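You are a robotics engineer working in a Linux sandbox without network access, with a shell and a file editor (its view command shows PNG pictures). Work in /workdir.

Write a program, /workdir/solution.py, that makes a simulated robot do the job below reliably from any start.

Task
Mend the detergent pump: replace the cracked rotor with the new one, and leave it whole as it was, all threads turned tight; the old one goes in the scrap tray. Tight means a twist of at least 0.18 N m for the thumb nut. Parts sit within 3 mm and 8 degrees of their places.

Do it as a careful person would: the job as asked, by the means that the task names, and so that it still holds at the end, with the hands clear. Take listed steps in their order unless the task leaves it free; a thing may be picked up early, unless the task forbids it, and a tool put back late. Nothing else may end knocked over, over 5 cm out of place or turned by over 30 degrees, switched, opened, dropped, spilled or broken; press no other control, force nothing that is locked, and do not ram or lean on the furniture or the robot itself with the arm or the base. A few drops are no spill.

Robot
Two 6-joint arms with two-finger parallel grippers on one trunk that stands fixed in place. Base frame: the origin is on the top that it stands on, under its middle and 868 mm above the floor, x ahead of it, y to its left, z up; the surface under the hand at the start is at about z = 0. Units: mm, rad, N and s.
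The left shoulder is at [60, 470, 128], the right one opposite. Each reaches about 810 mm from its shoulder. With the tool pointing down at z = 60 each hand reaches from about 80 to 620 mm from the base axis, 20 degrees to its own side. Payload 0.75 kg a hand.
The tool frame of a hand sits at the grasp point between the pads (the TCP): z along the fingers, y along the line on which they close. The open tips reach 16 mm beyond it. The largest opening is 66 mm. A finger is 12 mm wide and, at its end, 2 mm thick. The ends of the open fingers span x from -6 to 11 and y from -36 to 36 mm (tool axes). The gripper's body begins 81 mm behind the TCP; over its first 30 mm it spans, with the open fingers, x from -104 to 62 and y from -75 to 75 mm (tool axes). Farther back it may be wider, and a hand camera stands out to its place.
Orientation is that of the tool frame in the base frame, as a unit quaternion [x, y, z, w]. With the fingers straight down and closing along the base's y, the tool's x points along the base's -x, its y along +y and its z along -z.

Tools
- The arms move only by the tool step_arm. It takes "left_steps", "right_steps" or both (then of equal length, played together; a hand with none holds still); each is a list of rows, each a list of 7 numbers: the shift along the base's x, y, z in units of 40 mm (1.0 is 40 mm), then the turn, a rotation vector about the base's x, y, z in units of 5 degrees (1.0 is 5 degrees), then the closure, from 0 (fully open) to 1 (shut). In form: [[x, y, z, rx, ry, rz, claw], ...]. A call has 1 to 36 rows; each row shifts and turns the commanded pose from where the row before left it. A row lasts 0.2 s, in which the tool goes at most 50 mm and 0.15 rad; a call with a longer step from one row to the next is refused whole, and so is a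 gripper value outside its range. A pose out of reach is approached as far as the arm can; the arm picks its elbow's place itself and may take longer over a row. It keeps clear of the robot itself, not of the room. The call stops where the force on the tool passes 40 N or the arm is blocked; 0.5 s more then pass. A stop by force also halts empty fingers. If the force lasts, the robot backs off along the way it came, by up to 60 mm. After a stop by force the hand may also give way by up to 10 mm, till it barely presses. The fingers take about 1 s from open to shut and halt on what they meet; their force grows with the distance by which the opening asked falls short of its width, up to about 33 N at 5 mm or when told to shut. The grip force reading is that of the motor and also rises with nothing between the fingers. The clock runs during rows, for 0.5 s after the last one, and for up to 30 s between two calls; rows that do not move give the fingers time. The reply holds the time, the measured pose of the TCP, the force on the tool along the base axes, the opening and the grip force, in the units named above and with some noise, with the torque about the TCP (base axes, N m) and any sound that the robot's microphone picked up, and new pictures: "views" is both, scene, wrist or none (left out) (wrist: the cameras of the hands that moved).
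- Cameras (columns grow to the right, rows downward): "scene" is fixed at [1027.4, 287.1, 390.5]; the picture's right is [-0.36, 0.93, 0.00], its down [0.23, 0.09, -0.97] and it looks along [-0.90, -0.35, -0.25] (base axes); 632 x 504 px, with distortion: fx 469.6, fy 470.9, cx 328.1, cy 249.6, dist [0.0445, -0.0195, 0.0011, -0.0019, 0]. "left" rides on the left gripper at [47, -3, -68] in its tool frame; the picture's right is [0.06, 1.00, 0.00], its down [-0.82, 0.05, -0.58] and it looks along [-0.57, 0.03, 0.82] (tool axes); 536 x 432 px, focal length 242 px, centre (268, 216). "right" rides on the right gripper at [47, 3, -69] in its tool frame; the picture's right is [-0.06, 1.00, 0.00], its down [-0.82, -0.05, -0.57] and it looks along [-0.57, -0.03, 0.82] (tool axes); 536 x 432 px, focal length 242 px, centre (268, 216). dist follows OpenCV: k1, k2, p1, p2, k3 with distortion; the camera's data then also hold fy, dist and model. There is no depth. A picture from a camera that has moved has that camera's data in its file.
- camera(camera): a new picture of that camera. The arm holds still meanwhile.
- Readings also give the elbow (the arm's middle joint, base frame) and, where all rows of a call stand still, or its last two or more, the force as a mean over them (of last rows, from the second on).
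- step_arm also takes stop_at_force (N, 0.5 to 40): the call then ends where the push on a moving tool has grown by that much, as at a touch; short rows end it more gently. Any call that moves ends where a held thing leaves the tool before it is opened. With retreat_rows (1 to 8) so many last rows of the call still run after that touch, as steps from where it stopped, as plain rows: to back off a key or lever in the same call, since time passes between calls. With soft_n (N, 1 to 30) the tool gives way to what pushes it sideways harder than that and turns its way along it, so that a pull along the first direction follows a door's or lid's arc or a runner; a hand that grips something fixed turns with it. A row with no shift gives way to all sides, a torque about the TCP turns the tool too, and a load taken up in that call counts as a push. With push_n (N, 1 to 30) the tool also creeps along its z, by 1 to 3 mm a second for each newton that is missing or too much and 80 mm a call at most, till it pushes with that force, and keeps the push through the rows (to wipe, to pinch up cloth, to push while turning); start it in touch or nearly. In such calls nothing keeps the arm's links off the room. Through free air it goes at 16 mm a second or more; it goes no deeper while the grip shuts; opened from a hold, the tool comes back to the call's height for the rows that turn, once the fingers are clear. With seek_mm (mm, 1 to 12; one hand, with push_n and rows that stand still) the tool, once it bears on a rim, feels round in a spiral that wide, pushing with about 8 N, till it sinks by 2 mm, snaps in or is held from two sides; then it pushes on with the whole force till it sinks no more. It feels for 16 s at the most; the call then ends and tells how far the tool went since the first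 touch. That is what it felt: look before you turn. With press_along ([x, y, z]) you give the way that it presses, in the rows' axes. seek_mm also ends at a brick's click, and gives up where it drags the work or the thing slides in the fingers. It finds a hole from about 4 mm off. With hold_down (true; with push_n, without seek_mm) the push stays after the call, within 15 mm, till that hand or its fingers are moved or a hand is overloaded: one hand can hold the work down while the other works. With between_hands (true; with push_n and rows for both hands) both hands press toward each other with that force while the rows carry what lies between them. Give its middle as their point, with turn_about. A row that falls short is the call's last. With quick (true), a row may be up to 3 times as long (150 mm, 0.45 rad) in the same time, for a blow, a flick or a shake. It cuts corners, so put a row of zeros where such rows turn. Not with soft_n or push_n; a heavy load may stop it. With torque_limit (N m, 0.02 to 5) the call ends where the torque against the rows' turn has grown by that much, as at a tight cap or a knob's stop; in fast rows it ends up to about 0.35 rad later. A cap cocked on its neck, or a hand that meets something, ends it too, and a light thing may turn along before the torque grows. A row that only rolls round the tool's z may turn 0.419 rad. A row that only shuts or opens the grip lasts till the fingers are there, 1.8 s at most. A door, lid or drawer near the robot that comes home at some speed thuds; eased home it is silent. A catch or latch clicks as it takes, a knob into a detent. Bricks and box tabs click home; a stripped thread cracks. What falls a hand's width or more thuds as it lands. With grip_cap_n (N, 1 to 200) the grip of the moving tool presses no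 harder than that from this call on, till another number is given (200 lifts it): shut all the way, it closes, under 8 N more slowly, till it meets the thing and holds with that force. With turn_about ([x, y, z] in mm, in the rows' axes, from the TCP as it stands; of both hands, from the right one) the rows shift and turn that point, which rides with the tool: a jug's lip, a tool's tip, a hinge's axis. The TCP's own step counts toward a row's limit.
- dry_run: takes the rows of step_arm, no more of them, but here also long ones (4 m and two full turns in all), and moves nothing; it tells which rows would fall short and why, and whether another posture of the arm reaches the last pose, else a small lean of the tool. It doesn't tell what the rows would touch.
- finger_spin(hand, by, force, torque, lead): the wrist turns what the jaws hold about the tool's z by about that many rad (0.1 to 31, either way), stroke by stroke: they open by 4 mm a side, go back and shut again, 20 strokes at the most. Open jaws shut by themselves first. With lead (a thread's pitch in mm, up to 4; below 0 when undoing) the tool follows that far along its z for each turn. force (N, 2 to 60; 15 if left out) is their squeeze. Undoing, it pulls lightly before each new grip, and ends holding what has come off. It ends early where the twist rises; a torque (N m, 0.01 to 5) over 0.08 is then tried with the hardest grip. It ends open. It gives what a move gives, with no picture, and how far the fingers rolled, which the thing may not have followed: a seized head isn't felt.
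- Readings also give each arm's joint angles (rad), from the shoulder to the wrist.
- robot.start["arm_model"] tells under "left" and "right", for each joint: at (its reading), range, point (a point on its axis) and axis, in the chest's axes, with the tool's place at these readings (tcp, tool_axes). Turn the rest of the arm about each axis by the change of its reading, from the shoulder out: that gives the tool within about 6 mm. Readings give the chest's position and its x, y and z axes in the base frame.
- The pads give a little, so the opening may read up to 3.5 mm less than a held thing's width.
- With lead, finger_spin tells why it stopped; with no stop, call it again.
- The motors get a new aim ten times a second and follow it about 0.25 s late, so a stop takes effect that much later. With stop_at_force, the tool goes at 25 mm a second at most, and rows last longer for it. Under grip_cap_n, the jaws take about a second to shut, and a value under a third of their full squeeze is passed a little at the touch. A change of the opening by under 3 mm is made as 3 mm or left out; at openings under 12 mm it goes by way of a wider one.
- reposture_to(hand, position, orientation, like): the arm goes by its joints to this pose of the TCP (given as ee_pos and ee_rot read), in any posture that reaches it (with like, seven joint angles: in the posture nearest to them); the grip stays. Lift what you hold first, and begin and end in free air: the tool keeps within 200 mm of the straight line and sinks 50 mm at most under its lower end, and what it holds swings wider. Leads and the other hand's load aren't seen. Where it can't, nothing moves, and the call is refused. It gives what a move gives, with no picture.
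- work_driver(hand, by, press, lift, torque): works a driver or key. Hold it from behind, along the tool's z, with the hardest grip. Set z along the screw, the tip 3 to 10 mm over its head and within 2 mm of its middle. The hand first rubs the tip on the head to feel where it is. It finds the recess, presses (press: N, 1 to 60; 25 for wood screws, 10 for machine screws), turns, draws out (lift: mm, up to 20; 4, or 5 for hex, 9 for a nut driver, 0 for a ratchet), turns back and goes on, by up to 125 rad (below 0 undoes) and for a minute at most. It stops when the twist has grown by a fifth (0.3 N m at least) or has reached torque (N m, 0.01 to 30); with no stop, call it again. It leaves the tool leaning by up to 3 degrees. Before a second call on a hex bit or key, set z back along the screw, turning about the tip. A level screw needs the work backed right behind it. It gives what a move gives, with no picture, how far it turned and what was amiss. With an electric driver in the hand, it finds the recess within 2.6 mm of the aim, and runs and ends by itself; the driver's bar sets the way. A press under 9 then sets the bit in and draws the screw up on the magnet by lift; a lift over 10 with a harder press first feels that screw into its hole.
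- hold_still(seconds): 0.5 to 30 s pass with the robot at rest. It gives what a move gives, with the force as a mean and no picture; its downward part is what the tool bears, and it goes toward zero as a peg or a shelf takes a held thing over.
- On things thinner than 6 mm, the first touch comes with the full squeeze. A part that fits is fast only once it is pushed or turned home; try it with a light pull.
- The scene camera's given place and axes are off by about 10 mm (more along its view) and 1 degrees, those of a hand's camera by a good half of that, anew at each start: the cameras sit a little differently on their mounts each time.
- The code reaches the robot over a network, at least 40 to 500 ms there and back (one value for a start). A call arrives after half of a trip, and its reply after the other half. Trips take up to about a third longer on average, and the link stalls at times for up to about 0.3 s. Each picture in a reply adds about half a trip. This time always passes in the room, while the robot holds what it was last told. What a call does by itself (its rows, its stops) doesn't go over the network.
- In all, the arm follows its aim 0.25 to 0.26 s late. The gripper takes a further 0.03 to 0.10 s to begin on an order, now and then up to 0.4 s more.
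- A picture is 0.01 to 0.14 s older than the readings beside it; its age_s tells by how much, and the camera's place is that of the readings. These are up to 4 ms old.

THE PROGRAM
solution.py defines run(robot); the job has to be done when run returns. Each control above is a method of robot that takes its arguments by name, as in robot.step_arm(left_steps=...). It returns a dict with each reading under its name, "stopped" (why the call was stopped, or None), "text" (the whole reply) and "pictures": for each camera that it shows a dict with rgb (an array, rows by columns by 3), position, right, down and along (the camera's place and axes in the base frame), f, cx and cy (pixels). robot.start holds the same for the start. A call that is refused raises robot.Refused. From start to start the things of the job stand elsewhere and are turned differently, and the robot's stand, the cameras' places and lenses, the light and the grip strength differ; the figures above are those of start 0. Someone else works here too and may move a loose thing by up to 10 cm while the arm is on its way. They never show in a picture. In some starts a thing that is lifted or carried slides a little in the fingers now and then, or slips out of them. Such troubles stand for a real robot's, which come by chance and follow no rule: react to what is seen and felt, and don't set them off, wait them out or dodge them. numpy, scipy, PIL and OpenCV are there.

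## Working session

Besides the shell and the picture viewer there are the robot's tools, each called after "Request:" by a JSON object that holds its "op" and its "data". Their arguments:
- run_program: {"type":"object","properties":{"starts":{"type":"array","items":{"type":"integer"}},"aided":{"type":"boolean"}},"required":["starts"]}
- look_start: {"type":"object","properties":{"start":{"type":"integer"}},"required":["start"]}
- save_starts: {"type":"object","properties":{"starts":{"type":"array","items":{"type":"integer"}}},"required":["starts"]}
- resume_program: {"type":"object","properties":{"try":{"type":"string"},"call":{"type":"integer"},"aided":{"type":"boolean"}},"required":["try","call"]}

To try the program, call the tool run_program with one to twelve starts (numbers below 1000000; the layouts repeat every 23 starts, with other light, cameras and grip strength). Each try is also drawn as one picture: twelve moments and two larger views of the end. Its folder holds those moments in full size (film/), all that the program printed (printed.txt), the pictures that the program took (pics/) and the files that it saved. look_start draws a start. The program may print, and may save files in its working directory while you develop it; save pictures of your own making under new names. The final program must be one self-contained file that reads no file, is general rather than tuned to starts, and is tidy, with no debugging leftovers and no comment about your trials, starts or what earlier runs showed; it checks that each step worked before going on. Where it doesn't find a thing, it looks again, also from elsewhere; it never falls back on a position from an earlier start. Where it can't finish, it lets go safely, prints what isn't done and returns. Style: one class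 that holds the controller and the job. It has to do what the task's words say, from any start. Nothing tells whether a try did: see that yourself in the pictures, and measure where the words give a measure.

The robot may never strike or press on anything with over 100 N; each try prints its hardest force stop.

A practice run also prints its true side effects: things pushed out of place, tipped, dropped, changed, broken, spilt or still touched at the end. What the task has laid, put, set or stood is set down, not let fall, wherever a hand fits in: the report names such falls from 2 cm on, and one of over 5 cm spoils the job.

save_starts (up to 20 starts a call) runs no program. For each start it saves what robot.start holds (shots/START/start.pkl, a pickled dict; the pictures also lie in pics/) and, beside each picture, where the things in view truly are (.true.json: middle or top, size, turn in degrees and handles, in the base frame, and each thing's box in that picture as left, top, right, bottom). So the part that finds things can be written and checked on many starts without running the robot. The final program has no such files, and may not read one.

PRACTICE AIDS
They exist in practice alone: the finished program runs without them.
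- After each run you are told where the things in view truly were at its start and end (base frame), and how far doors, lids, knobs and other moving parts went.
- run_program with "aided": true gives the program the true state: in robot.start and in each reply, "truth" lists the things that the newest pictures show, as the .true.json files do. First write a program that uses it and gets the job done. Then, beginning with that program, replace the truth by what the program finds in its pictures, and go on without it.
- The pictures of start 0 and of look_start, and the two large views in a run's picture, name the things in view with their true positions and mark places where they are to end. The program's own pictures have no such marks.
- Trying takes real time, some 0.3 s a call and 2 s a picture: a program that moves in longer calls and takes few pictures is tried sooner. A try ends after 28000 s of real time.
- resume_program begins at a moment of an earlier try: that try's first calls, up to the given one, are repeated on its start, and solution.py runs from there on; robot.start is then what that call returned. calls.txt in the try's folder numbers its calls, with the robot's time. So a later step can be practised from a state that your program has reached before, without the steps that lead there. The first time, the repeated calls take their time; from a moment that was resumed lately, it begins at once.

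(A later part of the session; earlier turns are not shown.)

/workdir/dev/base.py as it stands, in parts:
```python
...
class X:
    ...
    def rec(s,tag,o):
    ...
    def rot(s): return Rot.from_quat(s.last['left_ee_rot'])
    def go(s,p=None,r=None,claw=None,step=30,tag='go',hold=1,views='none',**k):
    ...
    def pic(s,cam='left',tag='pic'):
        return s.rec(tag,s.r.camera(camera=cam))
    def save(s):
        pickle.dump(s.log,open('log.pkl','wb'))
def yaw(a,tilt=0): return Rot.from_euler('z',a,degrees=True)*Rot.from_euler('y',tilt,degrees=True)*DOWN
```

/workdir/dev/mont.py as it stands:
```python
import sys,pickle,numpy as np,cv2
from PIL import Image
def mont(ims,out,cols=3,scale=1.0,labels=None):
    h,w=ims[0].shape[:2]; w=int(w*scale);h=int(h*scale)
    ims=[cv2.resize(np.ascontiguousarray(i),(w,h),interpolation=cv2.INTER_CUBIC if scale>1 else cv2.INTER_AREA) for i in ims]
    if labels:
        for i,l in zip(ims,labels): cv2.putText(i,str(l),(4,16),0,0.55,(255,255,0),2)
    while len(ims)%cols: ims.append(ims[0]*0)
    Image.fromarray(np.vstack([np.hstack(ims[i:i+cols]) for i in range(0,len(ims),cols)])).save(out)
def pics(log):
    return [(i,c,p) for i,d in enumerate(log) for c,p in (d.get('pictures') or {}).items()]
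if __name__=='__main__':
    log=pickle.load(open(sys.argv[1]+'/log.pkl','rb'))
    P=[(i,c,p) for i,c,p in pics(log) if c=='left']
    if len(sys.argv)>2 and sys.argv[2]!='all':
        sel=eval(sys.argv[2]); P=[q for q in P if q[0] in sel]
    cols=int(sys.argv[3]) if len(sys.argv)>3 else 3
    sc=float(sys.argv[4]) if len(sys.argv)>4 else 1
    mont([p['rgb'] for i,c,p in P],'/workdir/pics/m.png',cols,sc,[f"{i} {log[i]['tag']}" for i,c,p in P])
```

View /workdir/pics/m.png

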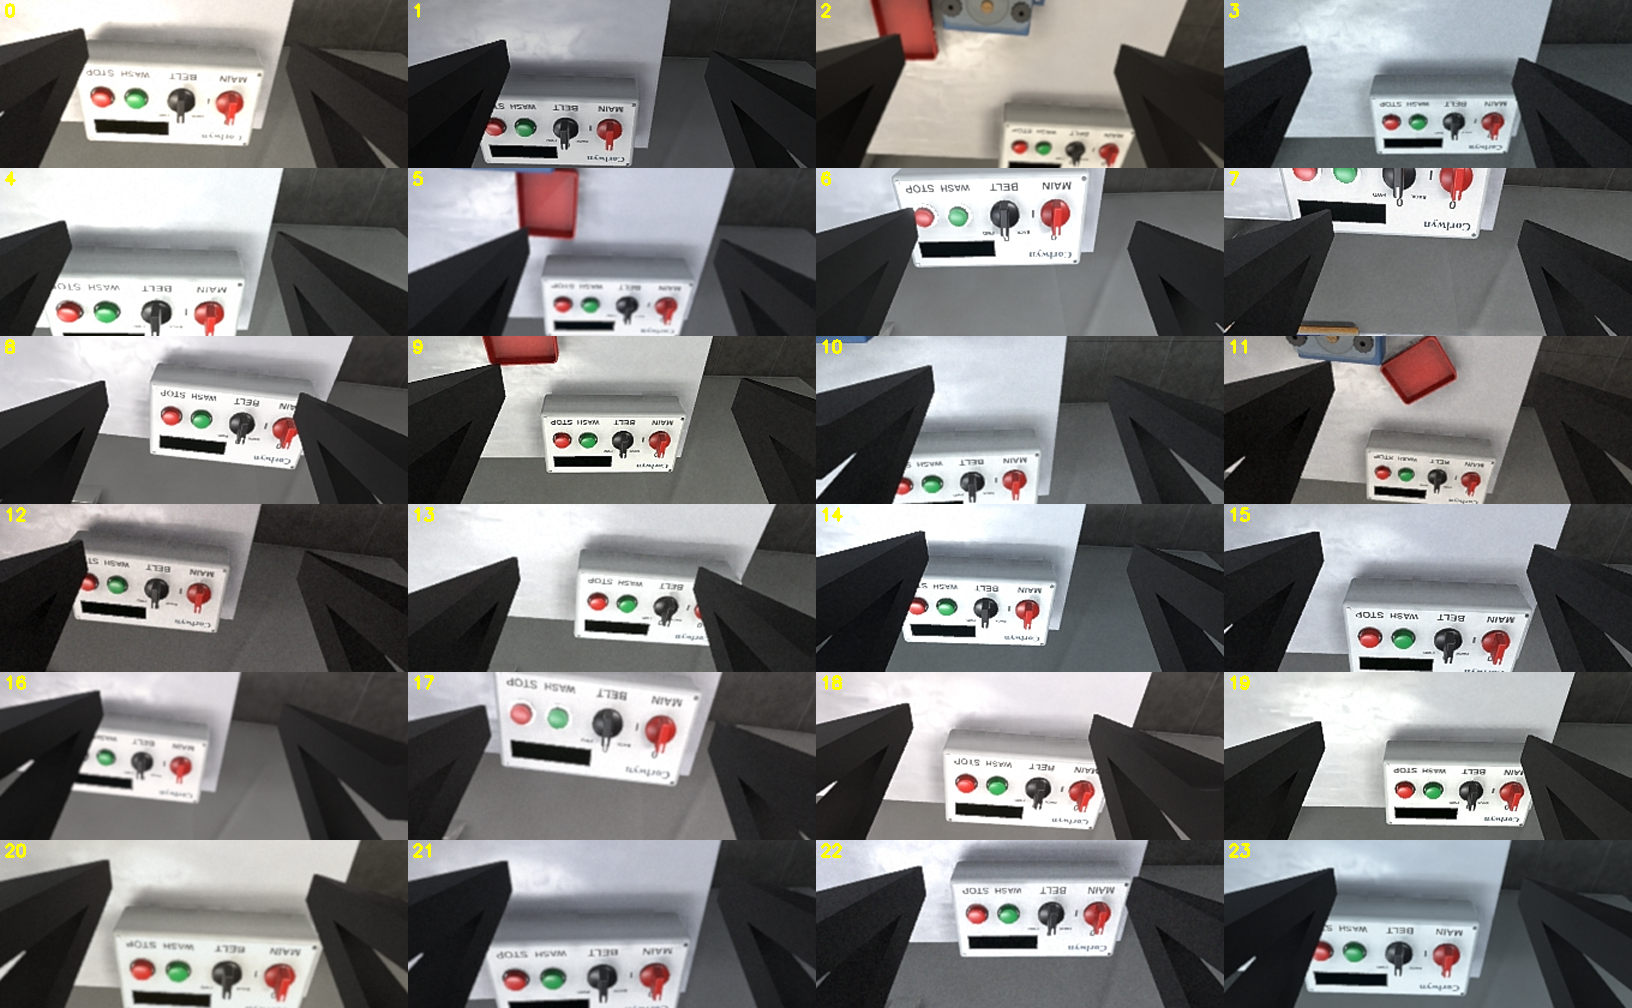

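View /workdir/pics/z.png

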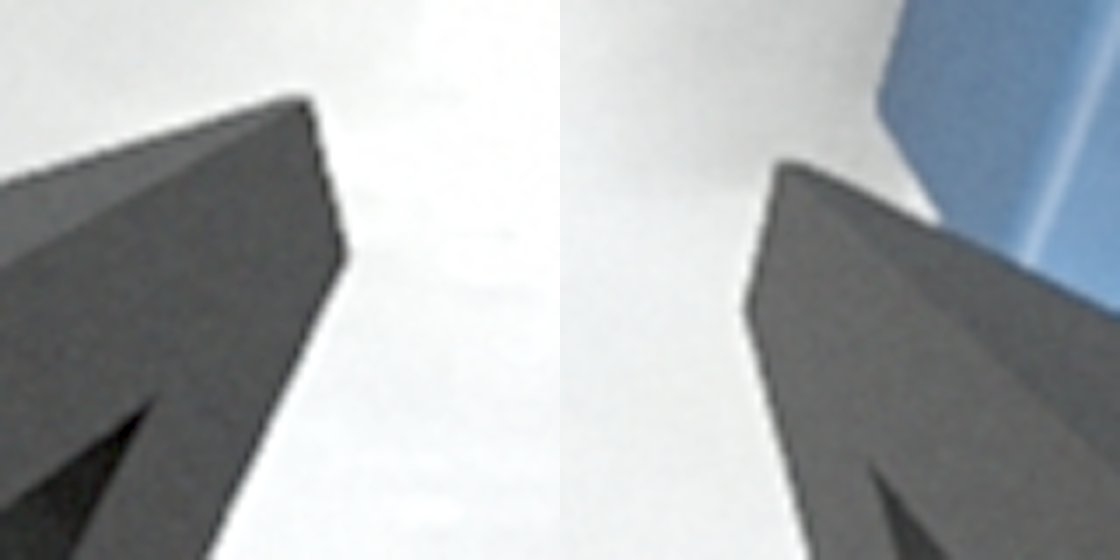

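```bash
cd /workdir; cat > dev/geo.py <<'E'
import numpy as np, cv2, pickle
from scipy.spatial.transform import Rotation as Rot
from scipy.optimize import least_squares
from scipy.ndimage import map_coordinates, gaussian_filter1d
F,CX,CY=241.6,267.5,215.5
def campose(p):
    R=np.c_[p['right'],p['down'],p['along']]; U,_,V=np.linalg.svd(R)
    return U@V,np.array(p['position'],float)
def proj(R,t,P):
    q=(np.asarray(P,float)-t)@R
    return np.stack([CX+F*q[...,0]/q[...,2],CY+F*q[...,1]/q[...,2]],-1)
def balance(rgb):
    a=rgb.astype(np.float32); s=a[::4,::4].reshape(-1,3)
    m=(s.min(1)>0.6*s.max(1))&(s.min(1)>90)&(s.max(1)<245)
    g=np.median(s[m]/s[m].mean(1,keepdims=True),0)
    return a/g
def box_edges(lx,ly,h,r,r0):
    X,Y=lx/2-r,ly/2-r; E=[]
    for z,sz in((h-r,1),(r0,-1)):
        for s in(1,-1):
            E.append(((s*X,-Y,z),(s*X,Y,z),(s,0,0),(0,0,sz)))
            E.append(((-X,s*Y,z),(X,s*Y,z),(0,s,0),(0,0,sz)))
    for sx in(1,-1):
        for sy in(1,-1): E.append(((sx*X,sy*Y,r0),(sx*X,sy*Y,h-r),(sx,0,0),(0,sy,0)))
    return np.array(E,float)
def sil(dims,c,ids=None,n=30):
    E=box_edges(*dims); r=dims[3]; P=[];N=[];D=[];I=[]
    for k,(a,b,n1,n2) in enumerate(E):
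        if ids is not None and k not in ids: continue
        d=(b-a)/np.linalg.norm(b-a); v=c-a; v=v-d*(v@d); L=np.linalg.norm(v); v/=L
        m=np.cross(d,v); m*=np.sign(m@(n1+n2)); m=m*np.sqrt(1-(r/L)**2)+v*r/L
        if ids is None and min(m@n1,m@n2)<-0.02: continue
        s=np.linspace(0.03,0.97,n)[:,None]
        P.append(a+(b-a)*s+r*m); N.append(np.tile(m,(n,1))); D.append(np.tile(d,(n,1))); I.append(k)
    return np.vstack(P),np.vstack(N),np.vstack(D),I
def normals(R,t,P,N,D):
    u=proj(R,t,P); d=proj(R,t,P+D*0.5)-u; n=np.c_[d[:,1],-d[:,0]]; n/=np.linalg.norm(n,axis=1,keepdims=True)
    n*=np.sign(((proj(R,t,P+N*0.5)-u)*n).sum(1))[:,None]
    return u,n
def profiles(ch,u,n,rng,step=0.5):
    s=np.arange(-rng,rng+1e-6,step); q=u[:,None]+n[:,None]*s[None,:,None]
    return s,map_coordinates(ch,[q[...,1],q[...,0]],order=1,mode='constant',cval=np.nan)
def blue_edge(img,u,n,rng):
    blue=(img[...,2]-img[...,0])/(img[...,2]+img[...,0]+20)
    s,b=profiles(blue,u,n,rng+4); _,r=profiles(img[...,0],u,n,rng+4)
    g=gaussian_filter1d(r,1.5,axis=1,order=1)*2
    ok=np.zeros_like(g,bool); ok[:,6:-6]=(b[:,:-12]>0.2)&(b[:,12:]<0.06)&(r[:,12:]>r[:,:-12]+20)
    gg=np.where(ok&np.isfinite(g),g,0); k=np.clip(gg.argmax(1),1,len(s)-2); i=np.arange(len(u))
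    a,c,d=g[i,k-1],g[i,k],g[i,k+1]
    with np.errstate(all='ignore'):
        off=s[k]+0.5*np.clip(0.5*(a-d)/(a-2*c+d),-1,1)
    good=(gg[i,k]>5)&np.isfinite(off)
    return np.nan_to_num(off),good
def upd(R,t,x): return Rot.from_rotvec(x[:3]).as_matrix()@R,t+x[3:6]
def fit(img,R,t,dims,rngs=(40,25,12,6,3,3)):
    R0,t0=R,t
    for rng in rngs:
        P,N,D,I=sil(dims,t); u,n=normals(R,t,P,N,D); off,g=blue_edge(img,u,n,rng); q=u+n*off[:,None]
        def res(x):
            R1,t1=upd(R,t,x)
            return np.r_[((proj(R1,t1,P[g])-q[g])*n[g]).sum(1),Rot.from_matrix(R1@R0.T).as_rotvec()/0.1*0.5,(t1-t0)/20*0.5]
        o=least_squares(res,np.zeros(6),loss='cauchy',f_scale=max(0.4,rng/6),x_scale=[.01]*3+[1]*3)
        R,t=upd(R,t,o.x)
    return R,t,(I,q,n,g),o.fun[:-6]
def draw(rgb,pts,sc=2,col=(255,255,0),im=None):
    if im is None: im=cv2.resize(rgb,None,fx=sc,fy=sc,interpolation=cv2.INTER_CUBIC)
    for p in np.asarray(pts).reshape(-1,2):
        if np.all(np.isfinite(p)) and np.abs(p).max()<5000: cv2.circle(im,(int(round((p[0]+.5)*sc-.5)),int(round((p[1]+.5)*sc-.5))),1,col,-1)
    return im
def circ(c,r,n=40):
    a=np.arange(n)*2*np.pi/n
    return np.array(c,float)+r*np.c_[np.cos(a),np.sin(a),0*a]
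E
cat > dev/f1.py <<'E'
import sys; sys.path.insert(0,'dev')
from geo import *; from mont import *
L=pickle.load(open('runs/004_start4/log.pkl','rb'))
C=np.array([270,220,0.]); dims=np.array([80,110,50,3,3.])
V=[]
for i in (2,4,6,8,10,12,14,16,18,22,24,26,32):
    p=L[i]['pictures']['left']; R,t=campose(p); V.append([i,p['rgb'],balance(p['rgb']),R,t-C,R,t-C])
def knob(img):
    m=((img[...,0]>img[...,2]*1.7)&(img[...,1]>img[...,2]*1.25)&(img[...,0]>img[...,1]*1.15))
    return m
for it in range(3):
    M=[]
    for v in V:
        R,t,m,r=fit(v[2],v[3],v[4],dims,(40,25,12,6,3,3) if it==0 else (6,3,3)); v[3],v[4]=R,t; M.append(m)
    def res(x):
        d=np.array([x[0],110,x[1],x[2],x[3]]); out=[]
        for k,(v,(I,q,n,g)) in enumerate(zip(V,M)):
            R,t=upd(v[3],v[4],x[4+6*k:]); P=sil(d,t,I)[0]
            out.append(((proj(R,t,P)-q)*n).sum(1)[g])
        return np.concatenate(out)
    o=least_squares(res,np.r_[dims[[0,2,3,4]],np.zeros(6*len(V))],loss='cauchy',f_scale=0.5,x_scale='jac',max_nfev=15)
    dims[[0,2,3,4]]=o.x[:4]; print(dims,np.median(np.abs(o.fun)))
    for k,v in enumerate(V): v[3],v[4]=upd(v[3],v[4],o.x[4+6*k:])
ims=[]
for v,m in zip(V,M):
    R,t=v[3],v[4]
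    print(v[0],np.round(Rot.from_matrix(R@v[5].T).as_rotvec(degrees=True),2),np.round(t-v[6],1),m[3].sum())
    im=draw(v[1],proj(R,t,sil(dims,t)[0]))
    draw(None,m[1][m[3]],im=im,col=(255,0,0))
    for c,r in(((0,42,90),12),((0,-42,90),12),((0,0,78),7)): draw(None,proj(R,t,circ(c,r)),im=im,col=(0,255,0))
    ims.append(im[:600])
mont([ims[k] for k in (0,4,6,7,10,11)],'pics/m.png',2,0.8)
E
time python3 dev/f1.py
```

```text
[ 81.79848005 110.          50.57304292   6.84999896   6.64938868] 0.1008488057529845
[ 81.53923461 110.          54.72760693  17.80250107  21.35724092] 0.10753377847550943
[ 81.37513006 110.          54.76334958  17.86459984  20.36559429] 0.06901220942883346
2 [1.83 0.61 0.18] [  9.6   6.5 -33.7] 154
4 [ 2.08 -4.52 -0.13] [-21.3   5.5 -29.7] 61
6 [-1.75  0.26 -0.36] [  5.5  17.6 -26. ] 124
8 [-0.1   0.59 -0.47] [  5.4  12.  -22.4] 122
10 [ 4.8   2.11 -0.33] [  9.2   4.  -23. ] 90
12 [-4.18  2.61 -0.63] [ 10.   17.7 -26.6] 172
14 [-10.88  -6.4    0.27] [ -2.9  25.4 -27.8] 126
16 [ 0.47 -7.57 -0.45] [ -3.    2.6 -23.3] 95
18 [ 0.   -7.46 -0.33] [ -5.3   4.6 -27.2] 95
22 [ 2.18  0.86 -0.32] [  7.2   6.4 -24.4] 123
24 [ 1.68 -0.83 -0.26] [ -5.1  -2.6 -28.6] 68
26 [-6.55  7.75  3.06] [36.7 49.5 -6.7] 76
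32 [-5.05  7.98  0.44] [29.4 44.7 -0.1] 106/workdir/dev/geo.py:31: RuntimeWarning: invalid value encountered in sqrt
  m=np.cross(d,v); m*=np.sign(m@(n1+n2)); m=m*np.sqrt(1-(r/L)**2)+v*r/L

real	0m12.631s
user	0m15.375s
sys	0m0.188s
```

View /workdir/pics/m.png

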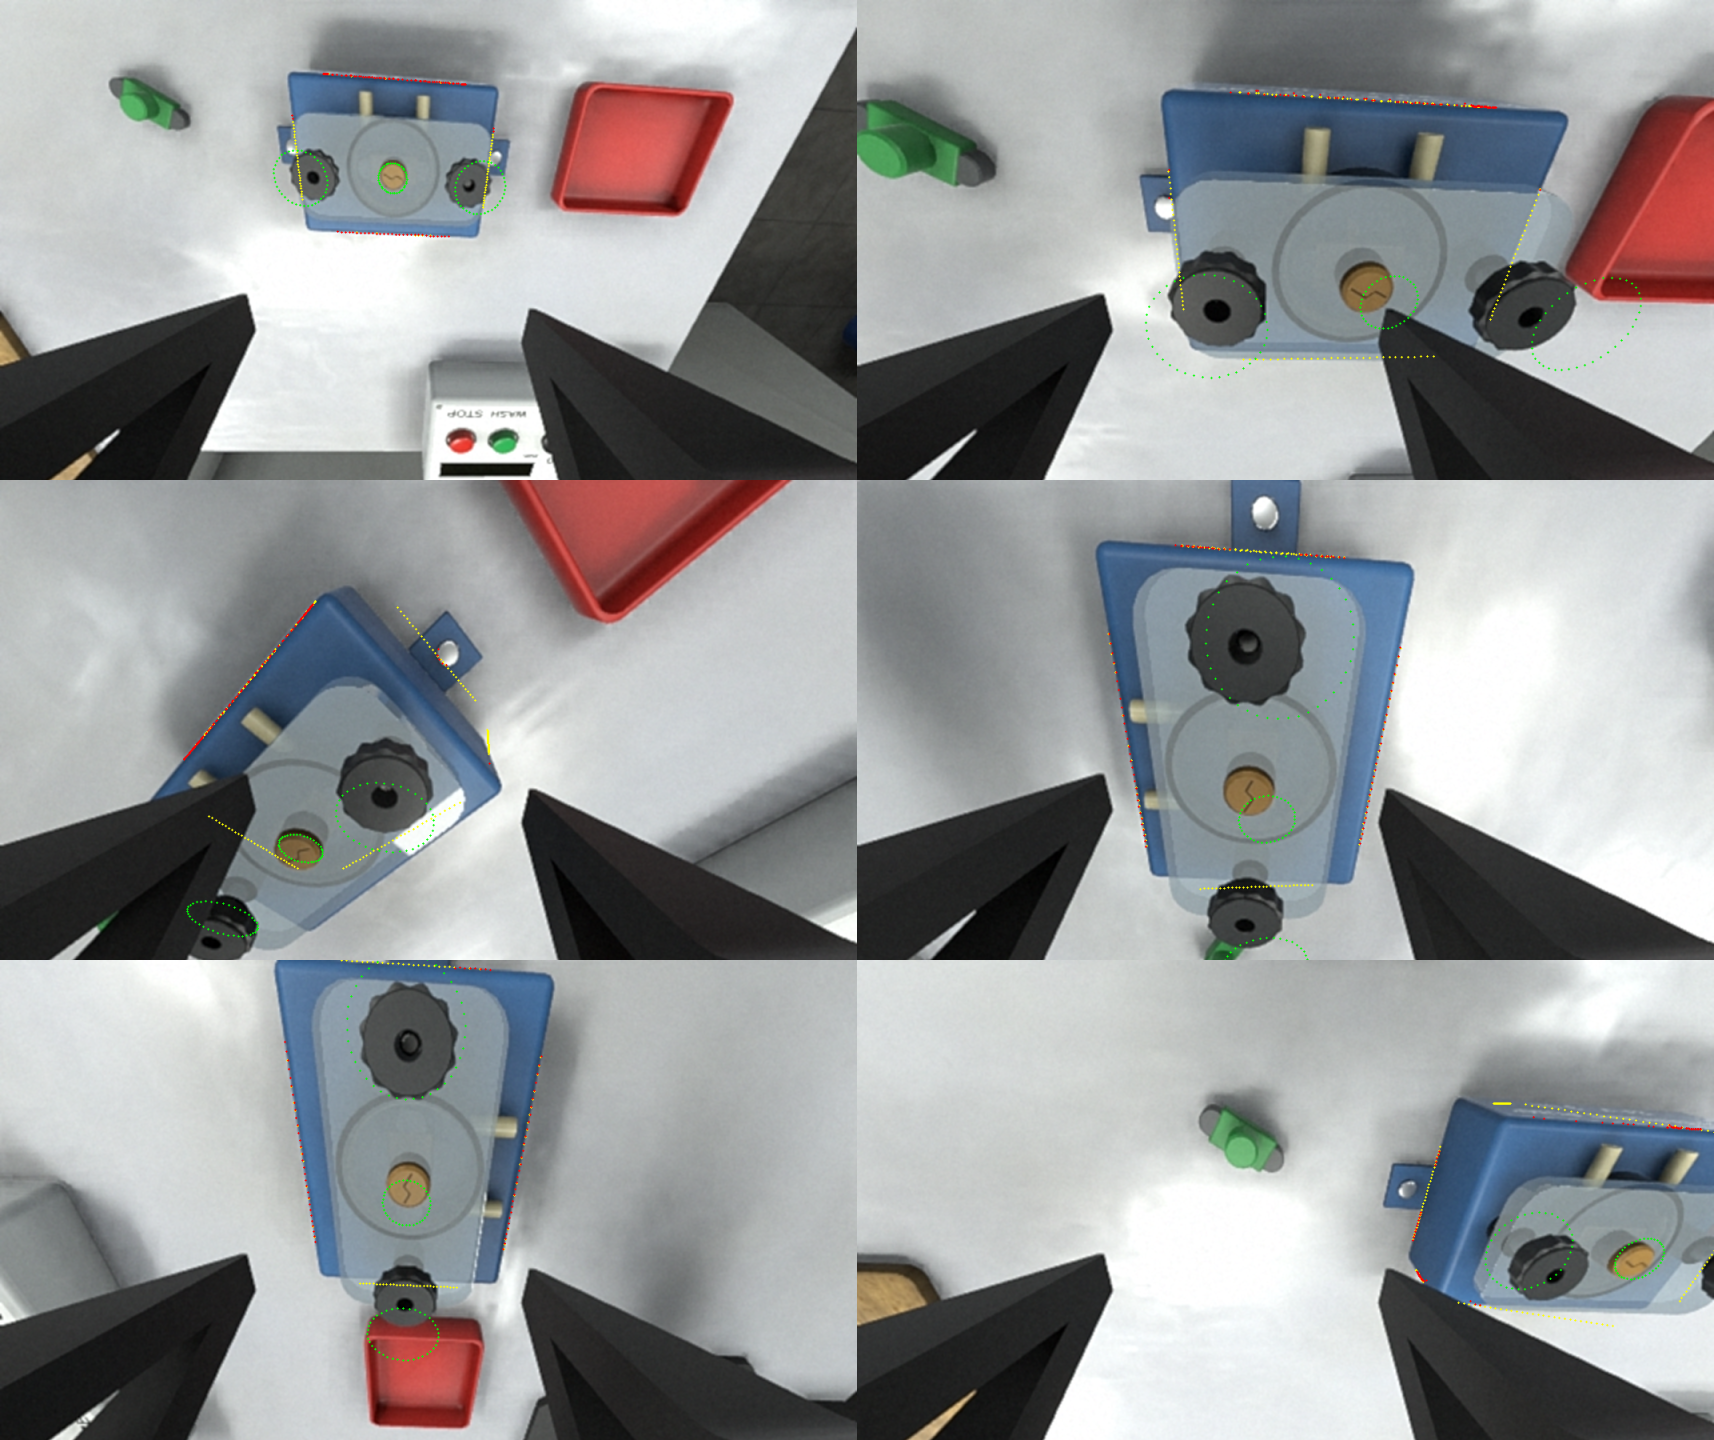

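```bash
cd /workdir; cat > dev/f1.py <<'E'
import sys; sys.path.insert(0,'dev')
from geo import *; from mont import *
L=pickle.load(open('runs/004_start4/log.pkl','rb'))
C=np.array([270,220,0.]); dims=np.array([90,120,50,3,3.])
A=np.array([(0,-42,90),(0,42,90),(0,0,78.)])
picks={2:[(196,109),(293,116),(246,109)],4:[(180,99),(302,108),(243,107)],6:[(153,153),(318,158),(239,146)],8:[(132,177),(338,183),(240,168)],10:[(225,194),(421,198),(318,180)],12:[(37,191),(244,195),(153,178)],14:[(133,289),(240,198),(186,232)],16:[(242,277),(242,103),(245,196)],18:[(247,241),(250,91),(251,170)],24:[(255,52),(253,215),(255,141)]}
def refine(img,R,t,c,u,r,kind):
    u=np.array(u,float)
    for it in range(4):
        P=proj(R,t,circ(c,r)); P+=u-proj(R,t,c); n=P-u; n/=np.linalg.norm(n,axis=1,keepdims=True)
        s,v=profiles(img[...,0],P,n,2.5); g=gaussian_filter1d(v,1.5,axis=1,order=1)*kind
        off=s[g.argmax(1)]; w=g.max(1).clip(0)
        M=np.c_[n,np.ones(len(n))]
        x=least_squares(lambda x:(M@x-off)*np.sqrt(w/w.max()),np.zeros(3),loss='cauchy',f_scale=.5).x; u+=x[:2]
    return u,x[2]*np.linalg.norm(t-c)/F
V=[]
for i,pk in picks.items():
    p=L[i]['pictures']['left']; R,t=campose(p); img=balance(p['rgb']); t=t-C
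    q=[refine(img,R,t,A[k],pk[k],(3.3,3.3,7)[k],(1,1,-1)[k]) for k in range(3)]
    print(i,[(np.round(a-b,1),round(d,2)) for (a,d),b in zip(q,pk)])
    q=np.array([a for a,d in q])
    o=least_squares(lambda x:np.r_[(proj(*upd(R,t,x),A)-q).ravel(),x[:3]/0.02,x[3:]/10],np.zeros(6))
    V.append([i,p['rgb'],img,*upd(R,t,o.x),R,t,q])
for it in range(5):
    M=[]
    for v in V:
        R,t=v[3:5]; P,N,D,I=sil(dims,t); u,n=normals(R,t,P,N,D); off,g=blue_edge(v[2],u,n,(15,8,4,3,3)[it]); M.append((I,u+n*off[:,None],n,g))
    def res(x):
        d=np.array([x[0],x[1],x[2],3,3]); out=[]
        for k,(v,(I,q,n,g)) in enumerate(zip(V,M)):
            R,t=upd(v[3],v[4],x[3+6*k:]); P=sil(d,t,I)[0]
            out.append(((proj(R,t,P)-q)*n).sum(1)[g]*0.4); out.append((proj(R,t,A)-v[7]).ravel())
        return np.concatenate(out)
    o=least_squares(res,np.r_[dims[:3],np.zeros(6*len(V))],loss='soft_l1',f_scale=(3,1.5,.5,.3,.3)[it],x_scale='jac',max_nfev=15)
    dims[:3]=o.x[:3]; print(dims,np.median(np.abs(o.fun)))
    for k,v in enumerate(V): v[3],v[4]=upd(v[3],v[4],o.x[3+6*k:])
ims=[]
for v,m in zip(V,M):
    R,t=v[3],v[4]
    print(v[0],np.round(Rot.from_matrix(R@v[5].T).as_rotvec(degrees=True),2),np.round(t-v[6],1),m[3].sum(),np.round((proj(R,t,A)-v[7]).ravel(),1))
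    im=draw(v[1],proj(R,t,sil(dims,t)[0]))
    draw(None,m[1][m[3]],im=im,col=(255,0,0))
    for c,r in(((0,42,90),12),((0,-42,90),12),((0,0,78),7)): draw(None,proj(R,t,circ(c,r)),im=im,col=(0,255,0))
    ims.append(im[:600])
mont([ims[k] for k in (4,5,6,7)],'pics/m.png',2,0.7)
pickle.dump({v[0]:(v[3],v[4]) for v in V},open('dev/poses4.pkl','wb'))
E
time python3 dev/f1.py
```

```text
2 [(array([-0.6,  1.6]), np.float64(0.01)), (array([-0.4, -0.7]), np.float64(0.35)), (array([-0.6,  0.5]), np.float64(-0.54))]
4 [(array([-0.2, -0.3]), np.float64(0.15)), (array([-0.3, -0.1]), np.float64(0.01)), (array([-0.5,  0.1]), np.float64(-0.69))]
6 [(array([-0.5, -0.4]), np.float64(0.27)), (array([-0.3,  0. ]), np.float64(0.01)), (array([-0.6, -0.6]), np.float64(0.01))]
8 [(array([0.8, 0.5]), np.float64(0.27)), (array([-0.6,  0.9]), np.float64(0.01)), (array([-0.3, -0.4]), np.float64(-0.45))]
10 [(array([-0.2,  0. ]), np.float64(0.23)), (array([-0., -0.]), np.float64(-0.09)), (array([ 0.3, -0. ]), np.float64(-0.01))]
12 [(array([-5. ,  0.2]), np.float64(0.22)), (array([0. , 0.1]), np.float64(0.2)), (array([-0.6, -1.2]), np.float64(-0.03))]
14 [(array([-1.4, -0.1]), np.float64(-0.05)), (array([0.1, 0. ]), np.float64(0.14)), (array([ 0.1, -0.7]), np.float64(-0.15))]
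16 [(array([0.1, 1. ]), np.float64(-0.17)), (array([0.4, 1.4]), np.float64(0.07)), (array([-0.5, -1.3]), np.float64(-0.21))]
18 [(array([0.5, 0.2]), np.float64(-0.09)), (array([-0.4, -0.1]), np.float64(-0.01)), (array([-0.9, -1. ]), np.float64(-0.38))]
24 [(array([-0.2,  1.3]), np.float64(0.34)), (array([-0.3, -0.1]), np.float64(-0.1)), (array([-0.2, -0.6]), np.float64(-0.11))]
[ 89.4912792  120.39181768  50.00058469   3.           3.        ] 0.14456571215150693
[ 90.3560366  120.81891184  49.22068862   3.           3.        ] 0.09109602670363134
[ 90.86155524 120.95297596  48.60866486   3.           3.        ] 0.06526426115606437
[ 90.93632297 121.05796174  48.47351389   3.           3.        ] 0.061934206641884336
[ 90.94055233 121.07731657  48.44037591   3.           3.        ] 0.06170544473951997
2 [1.76 0.24 0.13] [ 3.   7.6 -0.8] 169 [ 0.7 -0.9 -0.3 -0.6 -0.  -0.1]
4 [ 2.13 -0.67 -0.19] [-4.   7.  -1.2] 78 [ 0.6  0.1 -0.6 -0.  -0.  -0.9]
6 [ 1.83  0.27 -0.31] [ 0.7  8.1 -4.3] 139 [-0.  -0.3  0.1 -0.3 -0.1  1.7]
8 [ 1.87  0.53 -0.45] [ 0.4  7.9 -4.5] 134 [-0.1 -0.4  0.5 -0.4 -0.2  0.6]
10 [ 0.52  1.83 -0.49] [ 3.7 11.  -2.8] 126 [-2.1 -3.7  1.  -1.4  0.1  1.2]
12 [ 3.13  1.67 -0.51] [ 2.5  5.8 -1.2] 118 [-0.5 -1.1  2.  -2.9 -0.2  1.9]
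14 [ 2.64 -0.85 -0.34] [ 5.   8.8 -1.4] 63 [ 0.2  0.1 -0.  -0.3 -0.8  2.5]
16 [ 0.51 -1.4  -0.46] [11.7  7.8 -3.3] 108 [ 0.1 -0.8 -0.   3.9 -0.2  3.2]
18 [ 2.11 -1.42 -0.43] [11.8  4.  -1.4] 88 [ 0.1 -0.7  0.1  0.  -0.3  1.2]
24 [ 0.93 -0.84 -0.28] [-5.8 -5.2 -4.3] 75 [ 0.   0.   0.  -0.8 -0.1  1.2]
real	0m8.635s
user	0m11.790s
sys	0m0.104s
```

View /workdir/pics/m.png

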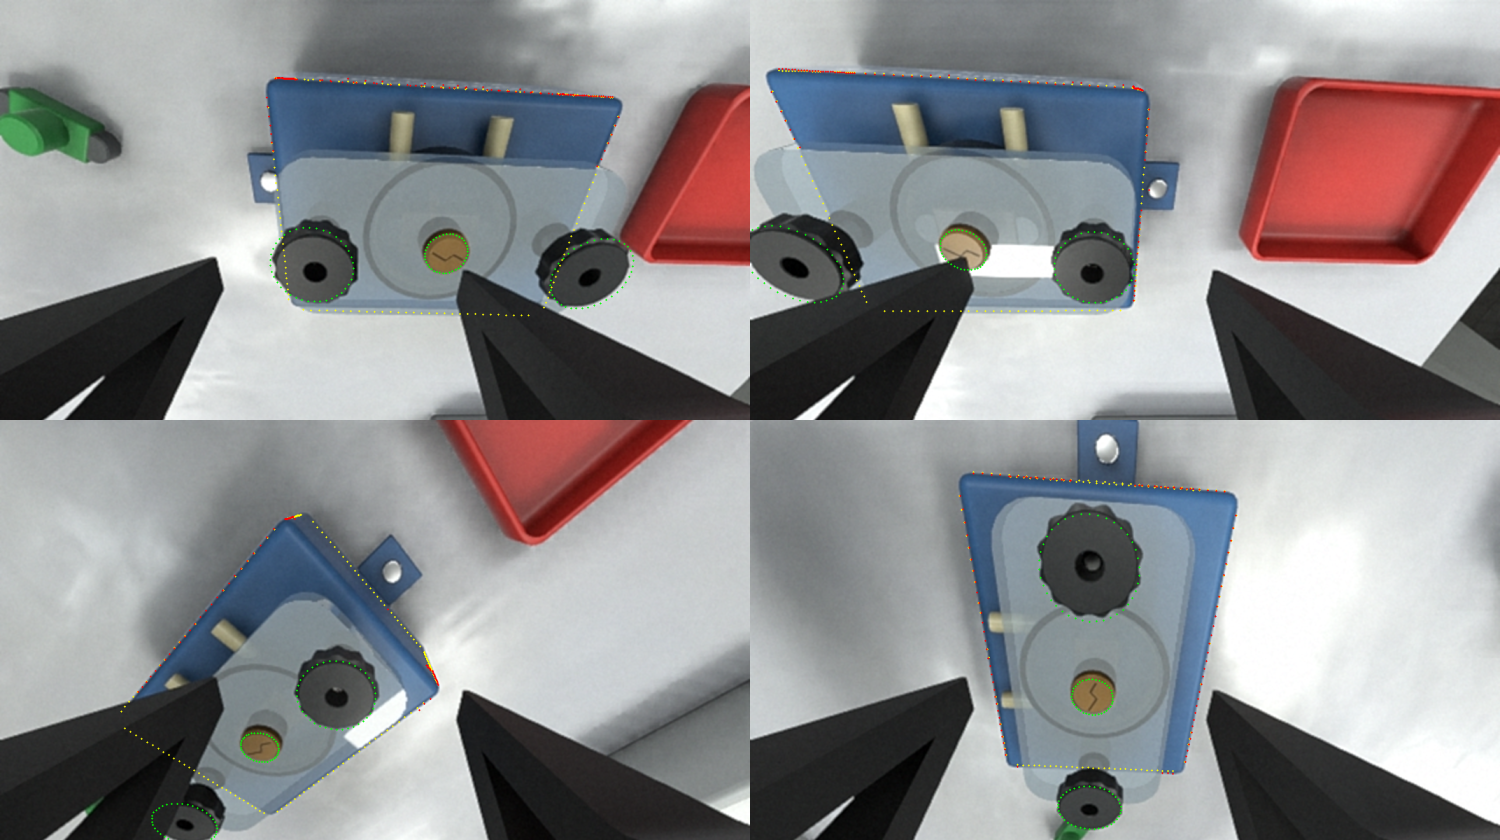

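```bash
cd /workdir; cat > dev/fing.py <<'E'
import sys; sys.path.insert(0,'dev')
from geo import *
def line(g,a,b,rng=3):
    a,b=np.array(a,float),np.array(b,float)
    for it in range(3):
        d=(b-a)/np.linalg.norm(b-a); n=np.array([d[1],-d[0]])
        u=a+(b-a)*np.linspace(0,1,20)[:,None]
        s,v=profiles(g,u,np.tile(n,(20,1)),rng+2,0.25); G=np.abs(gaussian_filter1d(v,3,axis=1,order=1)); off=s[G.argmax(1)]
        c=np.polyfit(np.linspace(0,1,20),off,1); a,b=a+n*c[1],b+n*(c[0]+c[1])
    return np.cross([*a,1],[*b,1])
def corners(g,c1,c2,o,i):
    c1,c2,o,i=[np.array(v,float) for v in(c1,c2,o,i)]
    A=line(g,c1+(o-c1)*.15,o); B=line(g,c1+(c2-c1)*.2,c1+(c2-c1)*.8); C=line(g,c2+(i-c2)*.1,i)
    p=np.cross(A,B);q=np.cross(B,C)
    return p[:2]/p[2],q[:2]/q[2],A,C
if __name__=='__main__':
    L=pickle.load(open('runs/004_start4/log.pkl','rb'))
    p=L[30]['pictures']['left']; g=p['rgb'][...,0].astype(float); 
    l=corners(g,(153.5,183),(159,206),(110,196),(140,245)); r=corners(g,(331,192),(326,214),(380,215),(337,255))
    g2=L[34]['pictures']['left']['rgb'][...,0].astype(float)
    l2=corners(g2,(199,186),(202,208),(160,202),(190,250)); r2=corners(g2,(288,191),(285,212),(330,217),(289,255))
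    R,t=campose(p); Rt=Rot.from_quat(L[29]['left_ee_rot']).as_matrix(); Rc=Rt.T@R; tc=Rt.T@(t-L[29]['left_ee_pos']); print(Rc,tc)
    ray=lambda u:Rc@np.array([(u[0]-CX)/F,(u[1]-CY)/F,1])
    for k in(0,1):
        rs=np.array([ray(c[k]) for c in(l,l2,r2,r)]); rs/=np.hypot(rs[:,0],rs[:,2])[:,None]
        print([np.round(c[k],2) for c in(l,l2,r2,r)],np.round(rs,4).tolist())
        D=(66.1-32.9)/((rs[3,1]-rs[0,1])-(rs[2,1]-rs[1,1])); print('D',D,np.round(rs*D,2).tolist())
    for k in (2,3):
        K=np.array([[F,0,CX],[0,F,CY],[0,0,1]])
        N=[Rc@K.T@c[k] for c in(l,l2,r2,r)]; N=np.array([n/np.linalg.norm(n) for n in N]); 
        for M in (N[:2],N[2:],N*[[1,1,1],[1,1,1],[1,-1,1],[1,-1,1]]): print(k,np.round(np.linalg.svd(M)[2][-1],3))
E
python3 dev/fing.py
```

```text
[[ 6.16275488e-02 -8.17401486e-01 -5.72762478e-01]
 [ 9.98099170e-01  5.02959419e-02  3.56141131e-02]
 [-3.03400625e-04 -5.73868564e-01  8.18947360e-01]] [ 47.95345262  -4.22612365 -68.09652165]
[array([153.74, 182.18]), array([198.9 , 184.11]), array([287.59, 188.37]), array([331.  , 190.99])] [[-0.4782, -0.4315, 0.8783], [-0.4763, -0.2502, 0.8793], [-0.4742, 0.1126, 0.8804], [-0.4751, 0.2938, 0.8799]]
D 91.60408872123107 [[-43.8, -39.52, 80.45], [-43.63, -22.92, 80.55], [-43.44, 10.31, 80.65], [-43.53, 26.91, 80.6]]
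[array([159.73, 205.88]), array([201.86, 207.56]), array([284.81, 212.01]), array([325.57, 213.56])] [[-0.5591, -0.4053, 0.8291], [-0.5575, -0.2351, 0.8302], [-0.5582, 0.1067, 0.8297], [-0.5564, 0.2776, 0.8309]]
D 97.30961649642717 [[-54.4, -39.44, 80.68], [-54.25, -22.87, 80.79], [-54.32, 10.38, 80.74], [-54.14, 27.01, 80.86]]
2 [-0.175  0.402  0.899]
2 [-0.171 -0.421  0.891]
2 [-0.156  0.439  0.885]
3 [0.324 0.079 0.943]
3 [ 0.35  -0.104  0.931]
3 [0.369 0.105 0.924]
```

```bash
cd /workdir; cat >> dev/base.py <<'E'
def settle(x,p,r,claw=None,n=4,tol=0.6,**k):
    p=np.array(p,float)
    x.go(p,r,claw,**k)
    for i in range(n):
        e=p-x.pos; w=(r*x.rot.inv())
        if np.linalg.norm(e)<tol and w.magnitude()<0.01: break
        x.go(x.cp+e,w*x.cr,tag='fix',hold=0)
def sync(x): x.cp=x.pos; x.cr=x.rot
E
cat > dev/e2.py <<'E'
def run(robot):
    x=X(robot)
    try:
        E=np.array([0.75,-0.9,-1.7]); Q=Rot.from_rotvec([1.87,.53,-.45],degrees=True).inv()
        P=np.array([270,220,0.])-E; R0=Q*yaw(0)
        x.go(P+(0,-42,150),R0,claw=1-42/66)
        settle(x,P+(0,-42,115),R0); x.pic()
        settle(x,P+(0,-42,93),R0); x.pic()
        x.go(claw=1,grip_cap_n=15); x.pic()
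        x.rec('spin',robot.finger_spin(hand='left',by=-6,lead=-1.0,force=20)); x.pic()
        x.rec('spin',robot.finger_spin(hand='left',by=-31,lead=-1.0,force=20)); x.pic()
        x.pic('scene')
    finally: x.save()
E
cat dev/base.py dev/e2.py > solution.py
```

```text
(no output)
```

Request:
{"op": "run_program", "data": {"starts": [4], "aided": true}}

```text
start 4: the program ran to its end; ended at 145 s after 20 calls; force stops 0; side effects: none; picture: runs/005_start4/film.png
truly, at the start (base frame, mm): new rotor middle [250.0, 60.0, 14.0], turned -118.0 degrees; pump cover middle [270.0, 220.0, 69.0], turned -90.0 degrees; thumb nut middle [270.0, 262.0, 82.0], turned -90.0 degrees; thumb nut middle [270.0, 178.0, 82.0], turned -90.0 degrees; cracked rotor middle [270.0, 220.0, 64.0], turned -90.0 degrees; scrap tray top [260.0, 390.0, 4.0], turned -90.0 degrees; scrap tray middle [260.0, 390.0, 13.0], turned -90.0 degrees; belt switch middle [509.0, 385.0, 73.0], turned to 0.0 degrees (shut 0.0, open 50.0); large wooden board middle [554.0, -413.0, 6.0], turned -90.0 degrees; main switch middle [509.0, 446.0, 73.0], turned to 0.0 degrees (shut 0.0, open 90.0); green wash button middle [509.0, 329.0, 68.0], slid to -0.0 (shut 0.0, open 4.0); red stop button middle [509.0, 287.0, 68.0], slid to -0.0 (shut 0.0, open 4.0); fork middle [540.0, -271.0, 25.0], turned 68.0 degrees; fork middle [591.0, -252.0, 22.0], turned 144.0 degrees
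truly, at the end (base frame, mm): new rotor middle [250.0, 60.0, 14.0], turned -118.0 degrees; pump cover middle [270.0, 220.0, 69.0], turned -90.0 degrees; thumb nut middle [270.0, 262.0, 82.0], turned -90.0 degrees; thumb nut middle [270.0, 178.0, 85.0], turned -7.0 degrees; cracked rotor middle [270.0, 220.0, 64.0], turned -90.0 degrees; scrap tray middle [260.0, 390.0, 13.0], turned -90.0 degrees; large wooden board middle [554.0, -413.0, 6.0], turned -90.0 degrees; red stop button middle [509.0, 287.0, 68.0], slid to -0.0 (shut 0.0, open 4.0); green wash button middle [509.0, 329.0, 68.0], slid to -0.0 (shut 0.0, open 4.0); fork middle [540.0, -271.0, 25.0], turned 68.0 degrees; fork middle [591.0, -252.0, 22.0], turned 144.0 degrees
truly, parts that move: belt switch turns from 0 (shut) to 50 (open) degrees: 0 at the start, 0 to 0 on the way, 0 at the end; main switch turns from 0 (shut) to 90 (open) degrees: 0 at the start, 0 to 0 on the way, 0 at the end; green wash button slides from 0 (shut) to 4 (open) mm: -0 at the start, -0 to -0 on the way, -0 at the end; red stop button slides from 0 (shut) to 4 (open) mm: -0 at the start, -0 to -0 on the way, -0 at the end
5  0. ] F [-0.1, 1.1, 0.0] T [0.01, -0.02, -0.03] w 41.9 0.0 stop None
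     ["left joints allow a turn about the tool's z of: [4.014, -2.094]"]
4 fix t 6.8 cmd [269.4 172.6 116.8] pos [268.7, 180.0, 114.2] rerr [ 1.  -0.1  0.3] F [-1.8, 2.1, -1.0] T [-0.02, -0.03, 0.04] w 41.9 0.0 stop None
     ["left joints allow a turn about the tool's z of: [4.014, -2.094]"]
5 fix t 8.1 cmd [270.  171.5 119.3] pos [268.3, 178.0, 114.7] rerr [1.3 0.1 0.3] F [0.1, 0.7, -0.4] T [0.03, 0.01, -0.01] w 41.9 0.0 stop None
     ["left joints allow a turn about the tool's z of: [4.014, -2.094]"]
6 fix t 9.3 cmd [271.  172.4 121.3] pos [268.4, 177.8, 114.9] rerr [1.4 0.2 0.2] F [-0.5, 1.1, -0.3] T [0.03, 0.04, 0.05] w 41.9 0.1 stop None
     ["left joints allow a turn about the tool's z of: [4.014, -2.094]"]
8 go t 11.5 cmd [269.2 178.9  94.7] pos [269.3, 180.7, 98.9] rerr [ 0.  -0.7 -0.3] F [-0.1, -0.9, 1.3] T [0.04, 0.05, -0.01] w 41.9 0.0 stop None
     ["left joints allow a turn about the tool's z of: [4.014, -2.094]"]
9 fix t 12.9 cmd [269.2 177.1  90.5] pos [268.6, 179.1, 92.3] rerr [ 0.3 -0.7 -0.4] F [-0.2, 1.3, 1.6] T [0.04, 0.01, -0.02] w 41.9 0.1 stop None
     ["left joints allow a turn about the tool's z of: [4.014, -2.094]"]
10 fix t 14.1 cmd [269.8 176.9  92.9] pos [267.4, 179.4, 91.6] rerr [ 0.8 -0.2 -0.4] F [-0.6, -0.2, 0.4] T [0.04, -0.02, 0.0] w 41.9 0.1 stop None
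     ["left joints allow a turn about the tool's z of: [4.014, -2.094]"]
11 fix t 15.3 cmd [271.7 176.4  96. ] pos [268.3, 180.0, 91.6] rerr [ 1.2  0.3 -0.2] F [-1.0, 0.1, 0.2] T [-0.02, -0.02, 0.0] w 41.9 0.1 stop None
     ["left joints allow a turn about the tool's z of: [4.014, -2.094]"]
12 fix t 16.6 cmd [272.6 175.3  99.1] pos [269.3, 179.0, 92.9] rerr [1.3 0.6 0. ] F [0.1, -0.5, -2.0] T [0.01, 0.03, 0.04] w 41.9 0.0 stop None
     ["left joints allow a turn about the tool's z of: [4.014, -2.094]"]
14 go t 19.7 cmd [272.6 175.3  99.1] pos [269.7, 177.2, 93.4] rerr [0.9 0.5 0. ] F [0.8, -3.2, -4.5] T [-0.07, -0.07, 0.04] w 25.2 15.9 stop None
     ["left joints allow a turn about the tool's z of: [4.014, -2.094]"]
16 spin t 73.0 cmd [272.6 175.3  99.1] pos [267.4, 176.8, 93.9] rerr [ 0.9 -0.3 -9.1] F [1.1, 0.0, -0.2] T [0.03, 0.02, 0.02] w 59.8 0.0 stop None
     ['fingers rolled: -6.004', 'strokes: 5']
18 spin t 143.3 cmd [272.6 175.3  99.1] pos [267.3, 176.6, 92.9] rerr [-1.   4.1 97.5] F [-0.3, -0.6, 0.2] T [0.0, -0.02, 0.02] w 38.3 0.1 stop None
     ['fingers rolled: -14.486', 'strokes: 6']
```

```bash
cd /workdir; python3 dev/mont.py runs/005_start4 all 3; python3 -c "
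import pickle
L=pickle.load(open('runs/005_start4/log.pkl','rb'))
for i in (16,18): print(L[i]['text'][:700]); print([k for k in L[i] if not k.startswith(('left','right'))])
"
```

```text
t: 73.0
left_ee_pos: [267.4, 176.8, 93.9]
left_ee_rot: [0.074, 0.997, -0.019, 0.008]
left_contact_force: [1.1, 0.0, -0.2]
left_mean force: [0.05, -0.24, 0.07]
left_ft_torque: [0.03, 0.02, 0.02]
left_width: 59.8
left_finger_force: 0.0
left_joint angles: [0.948, 0.07, 0.0, 1.946, 0.014, 1.084, 0.792]
left_elbow: [106.9, 404.9, 423.0]
right_ee_pos: [394.6, -469.9, 202.1]
right_ee_rot: [0.002, 1.0, -0.002, -0.01]
right_contact_force: [-0.5, 0.6, 0.4]
right_mean force: [-0.18, -0.1, -0.07]
right_ft_torque: [-0.02, 0.01, 0.05]
right_width: 66.1
right_finger_force: 0.0
right_joint angles: [0.003, -0.065, 0.0, 1.735, -0.005, 1.492, 0.007]
right_elbow: [99.9, -469.9, 431.1]
chest position: [-0.1, -0.
['stopped', 'text', 't', 'chest position', 'chest axes', 'fingers rolled', 'strokes', 'truth', 'pictures', 'tag', 'cp', 'cr']
t: 143.3
left_ee_pos: [267.3, 176.6, 92.9]
left_ee_rot: [0.756, -0.654, 0.02, 0.007]
left_contact_force: [-0.3, -0.6, 0.2]
left_mean force: [-0.02, -0.17, 0.05]
left_ft_torque: [0.0, -0.02, 0.02]
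left_width: 38.3
left_finger_force: 0.1
left_joint angles: [0.955, 0.07, 0.0, 1.951, 0.003, 1.079, 2.667]
left_elbow: [107.1, 404.0, 423.0]
right_ee_pos: [394.6, -469.9, 202.1]
right_ee_rot: [0.002, 1.0, -0.004, -0.01]
right_contact_force: [0.0, -0.1, 0.1]
right_mean force: [0.08, -0.09, -0.01]
right_ft_torque: [0.0, 0.01, 0.02]
right_width: 66.1
right_finger_force: 0.0
right_joint angles: [0.003, -0.065, 0.0, 1.735, -0.005, 1.492, 0.007]
right_elbow: [99.9, -469.9, 431.1]
chest position: [-0.1, -0.
['stopped', 'text', 't', 'chest position', 'chest axes', 'fingers rolled', 'strokes', 'truth', 'pictures', 'tag', 'cp', 'cr']
```

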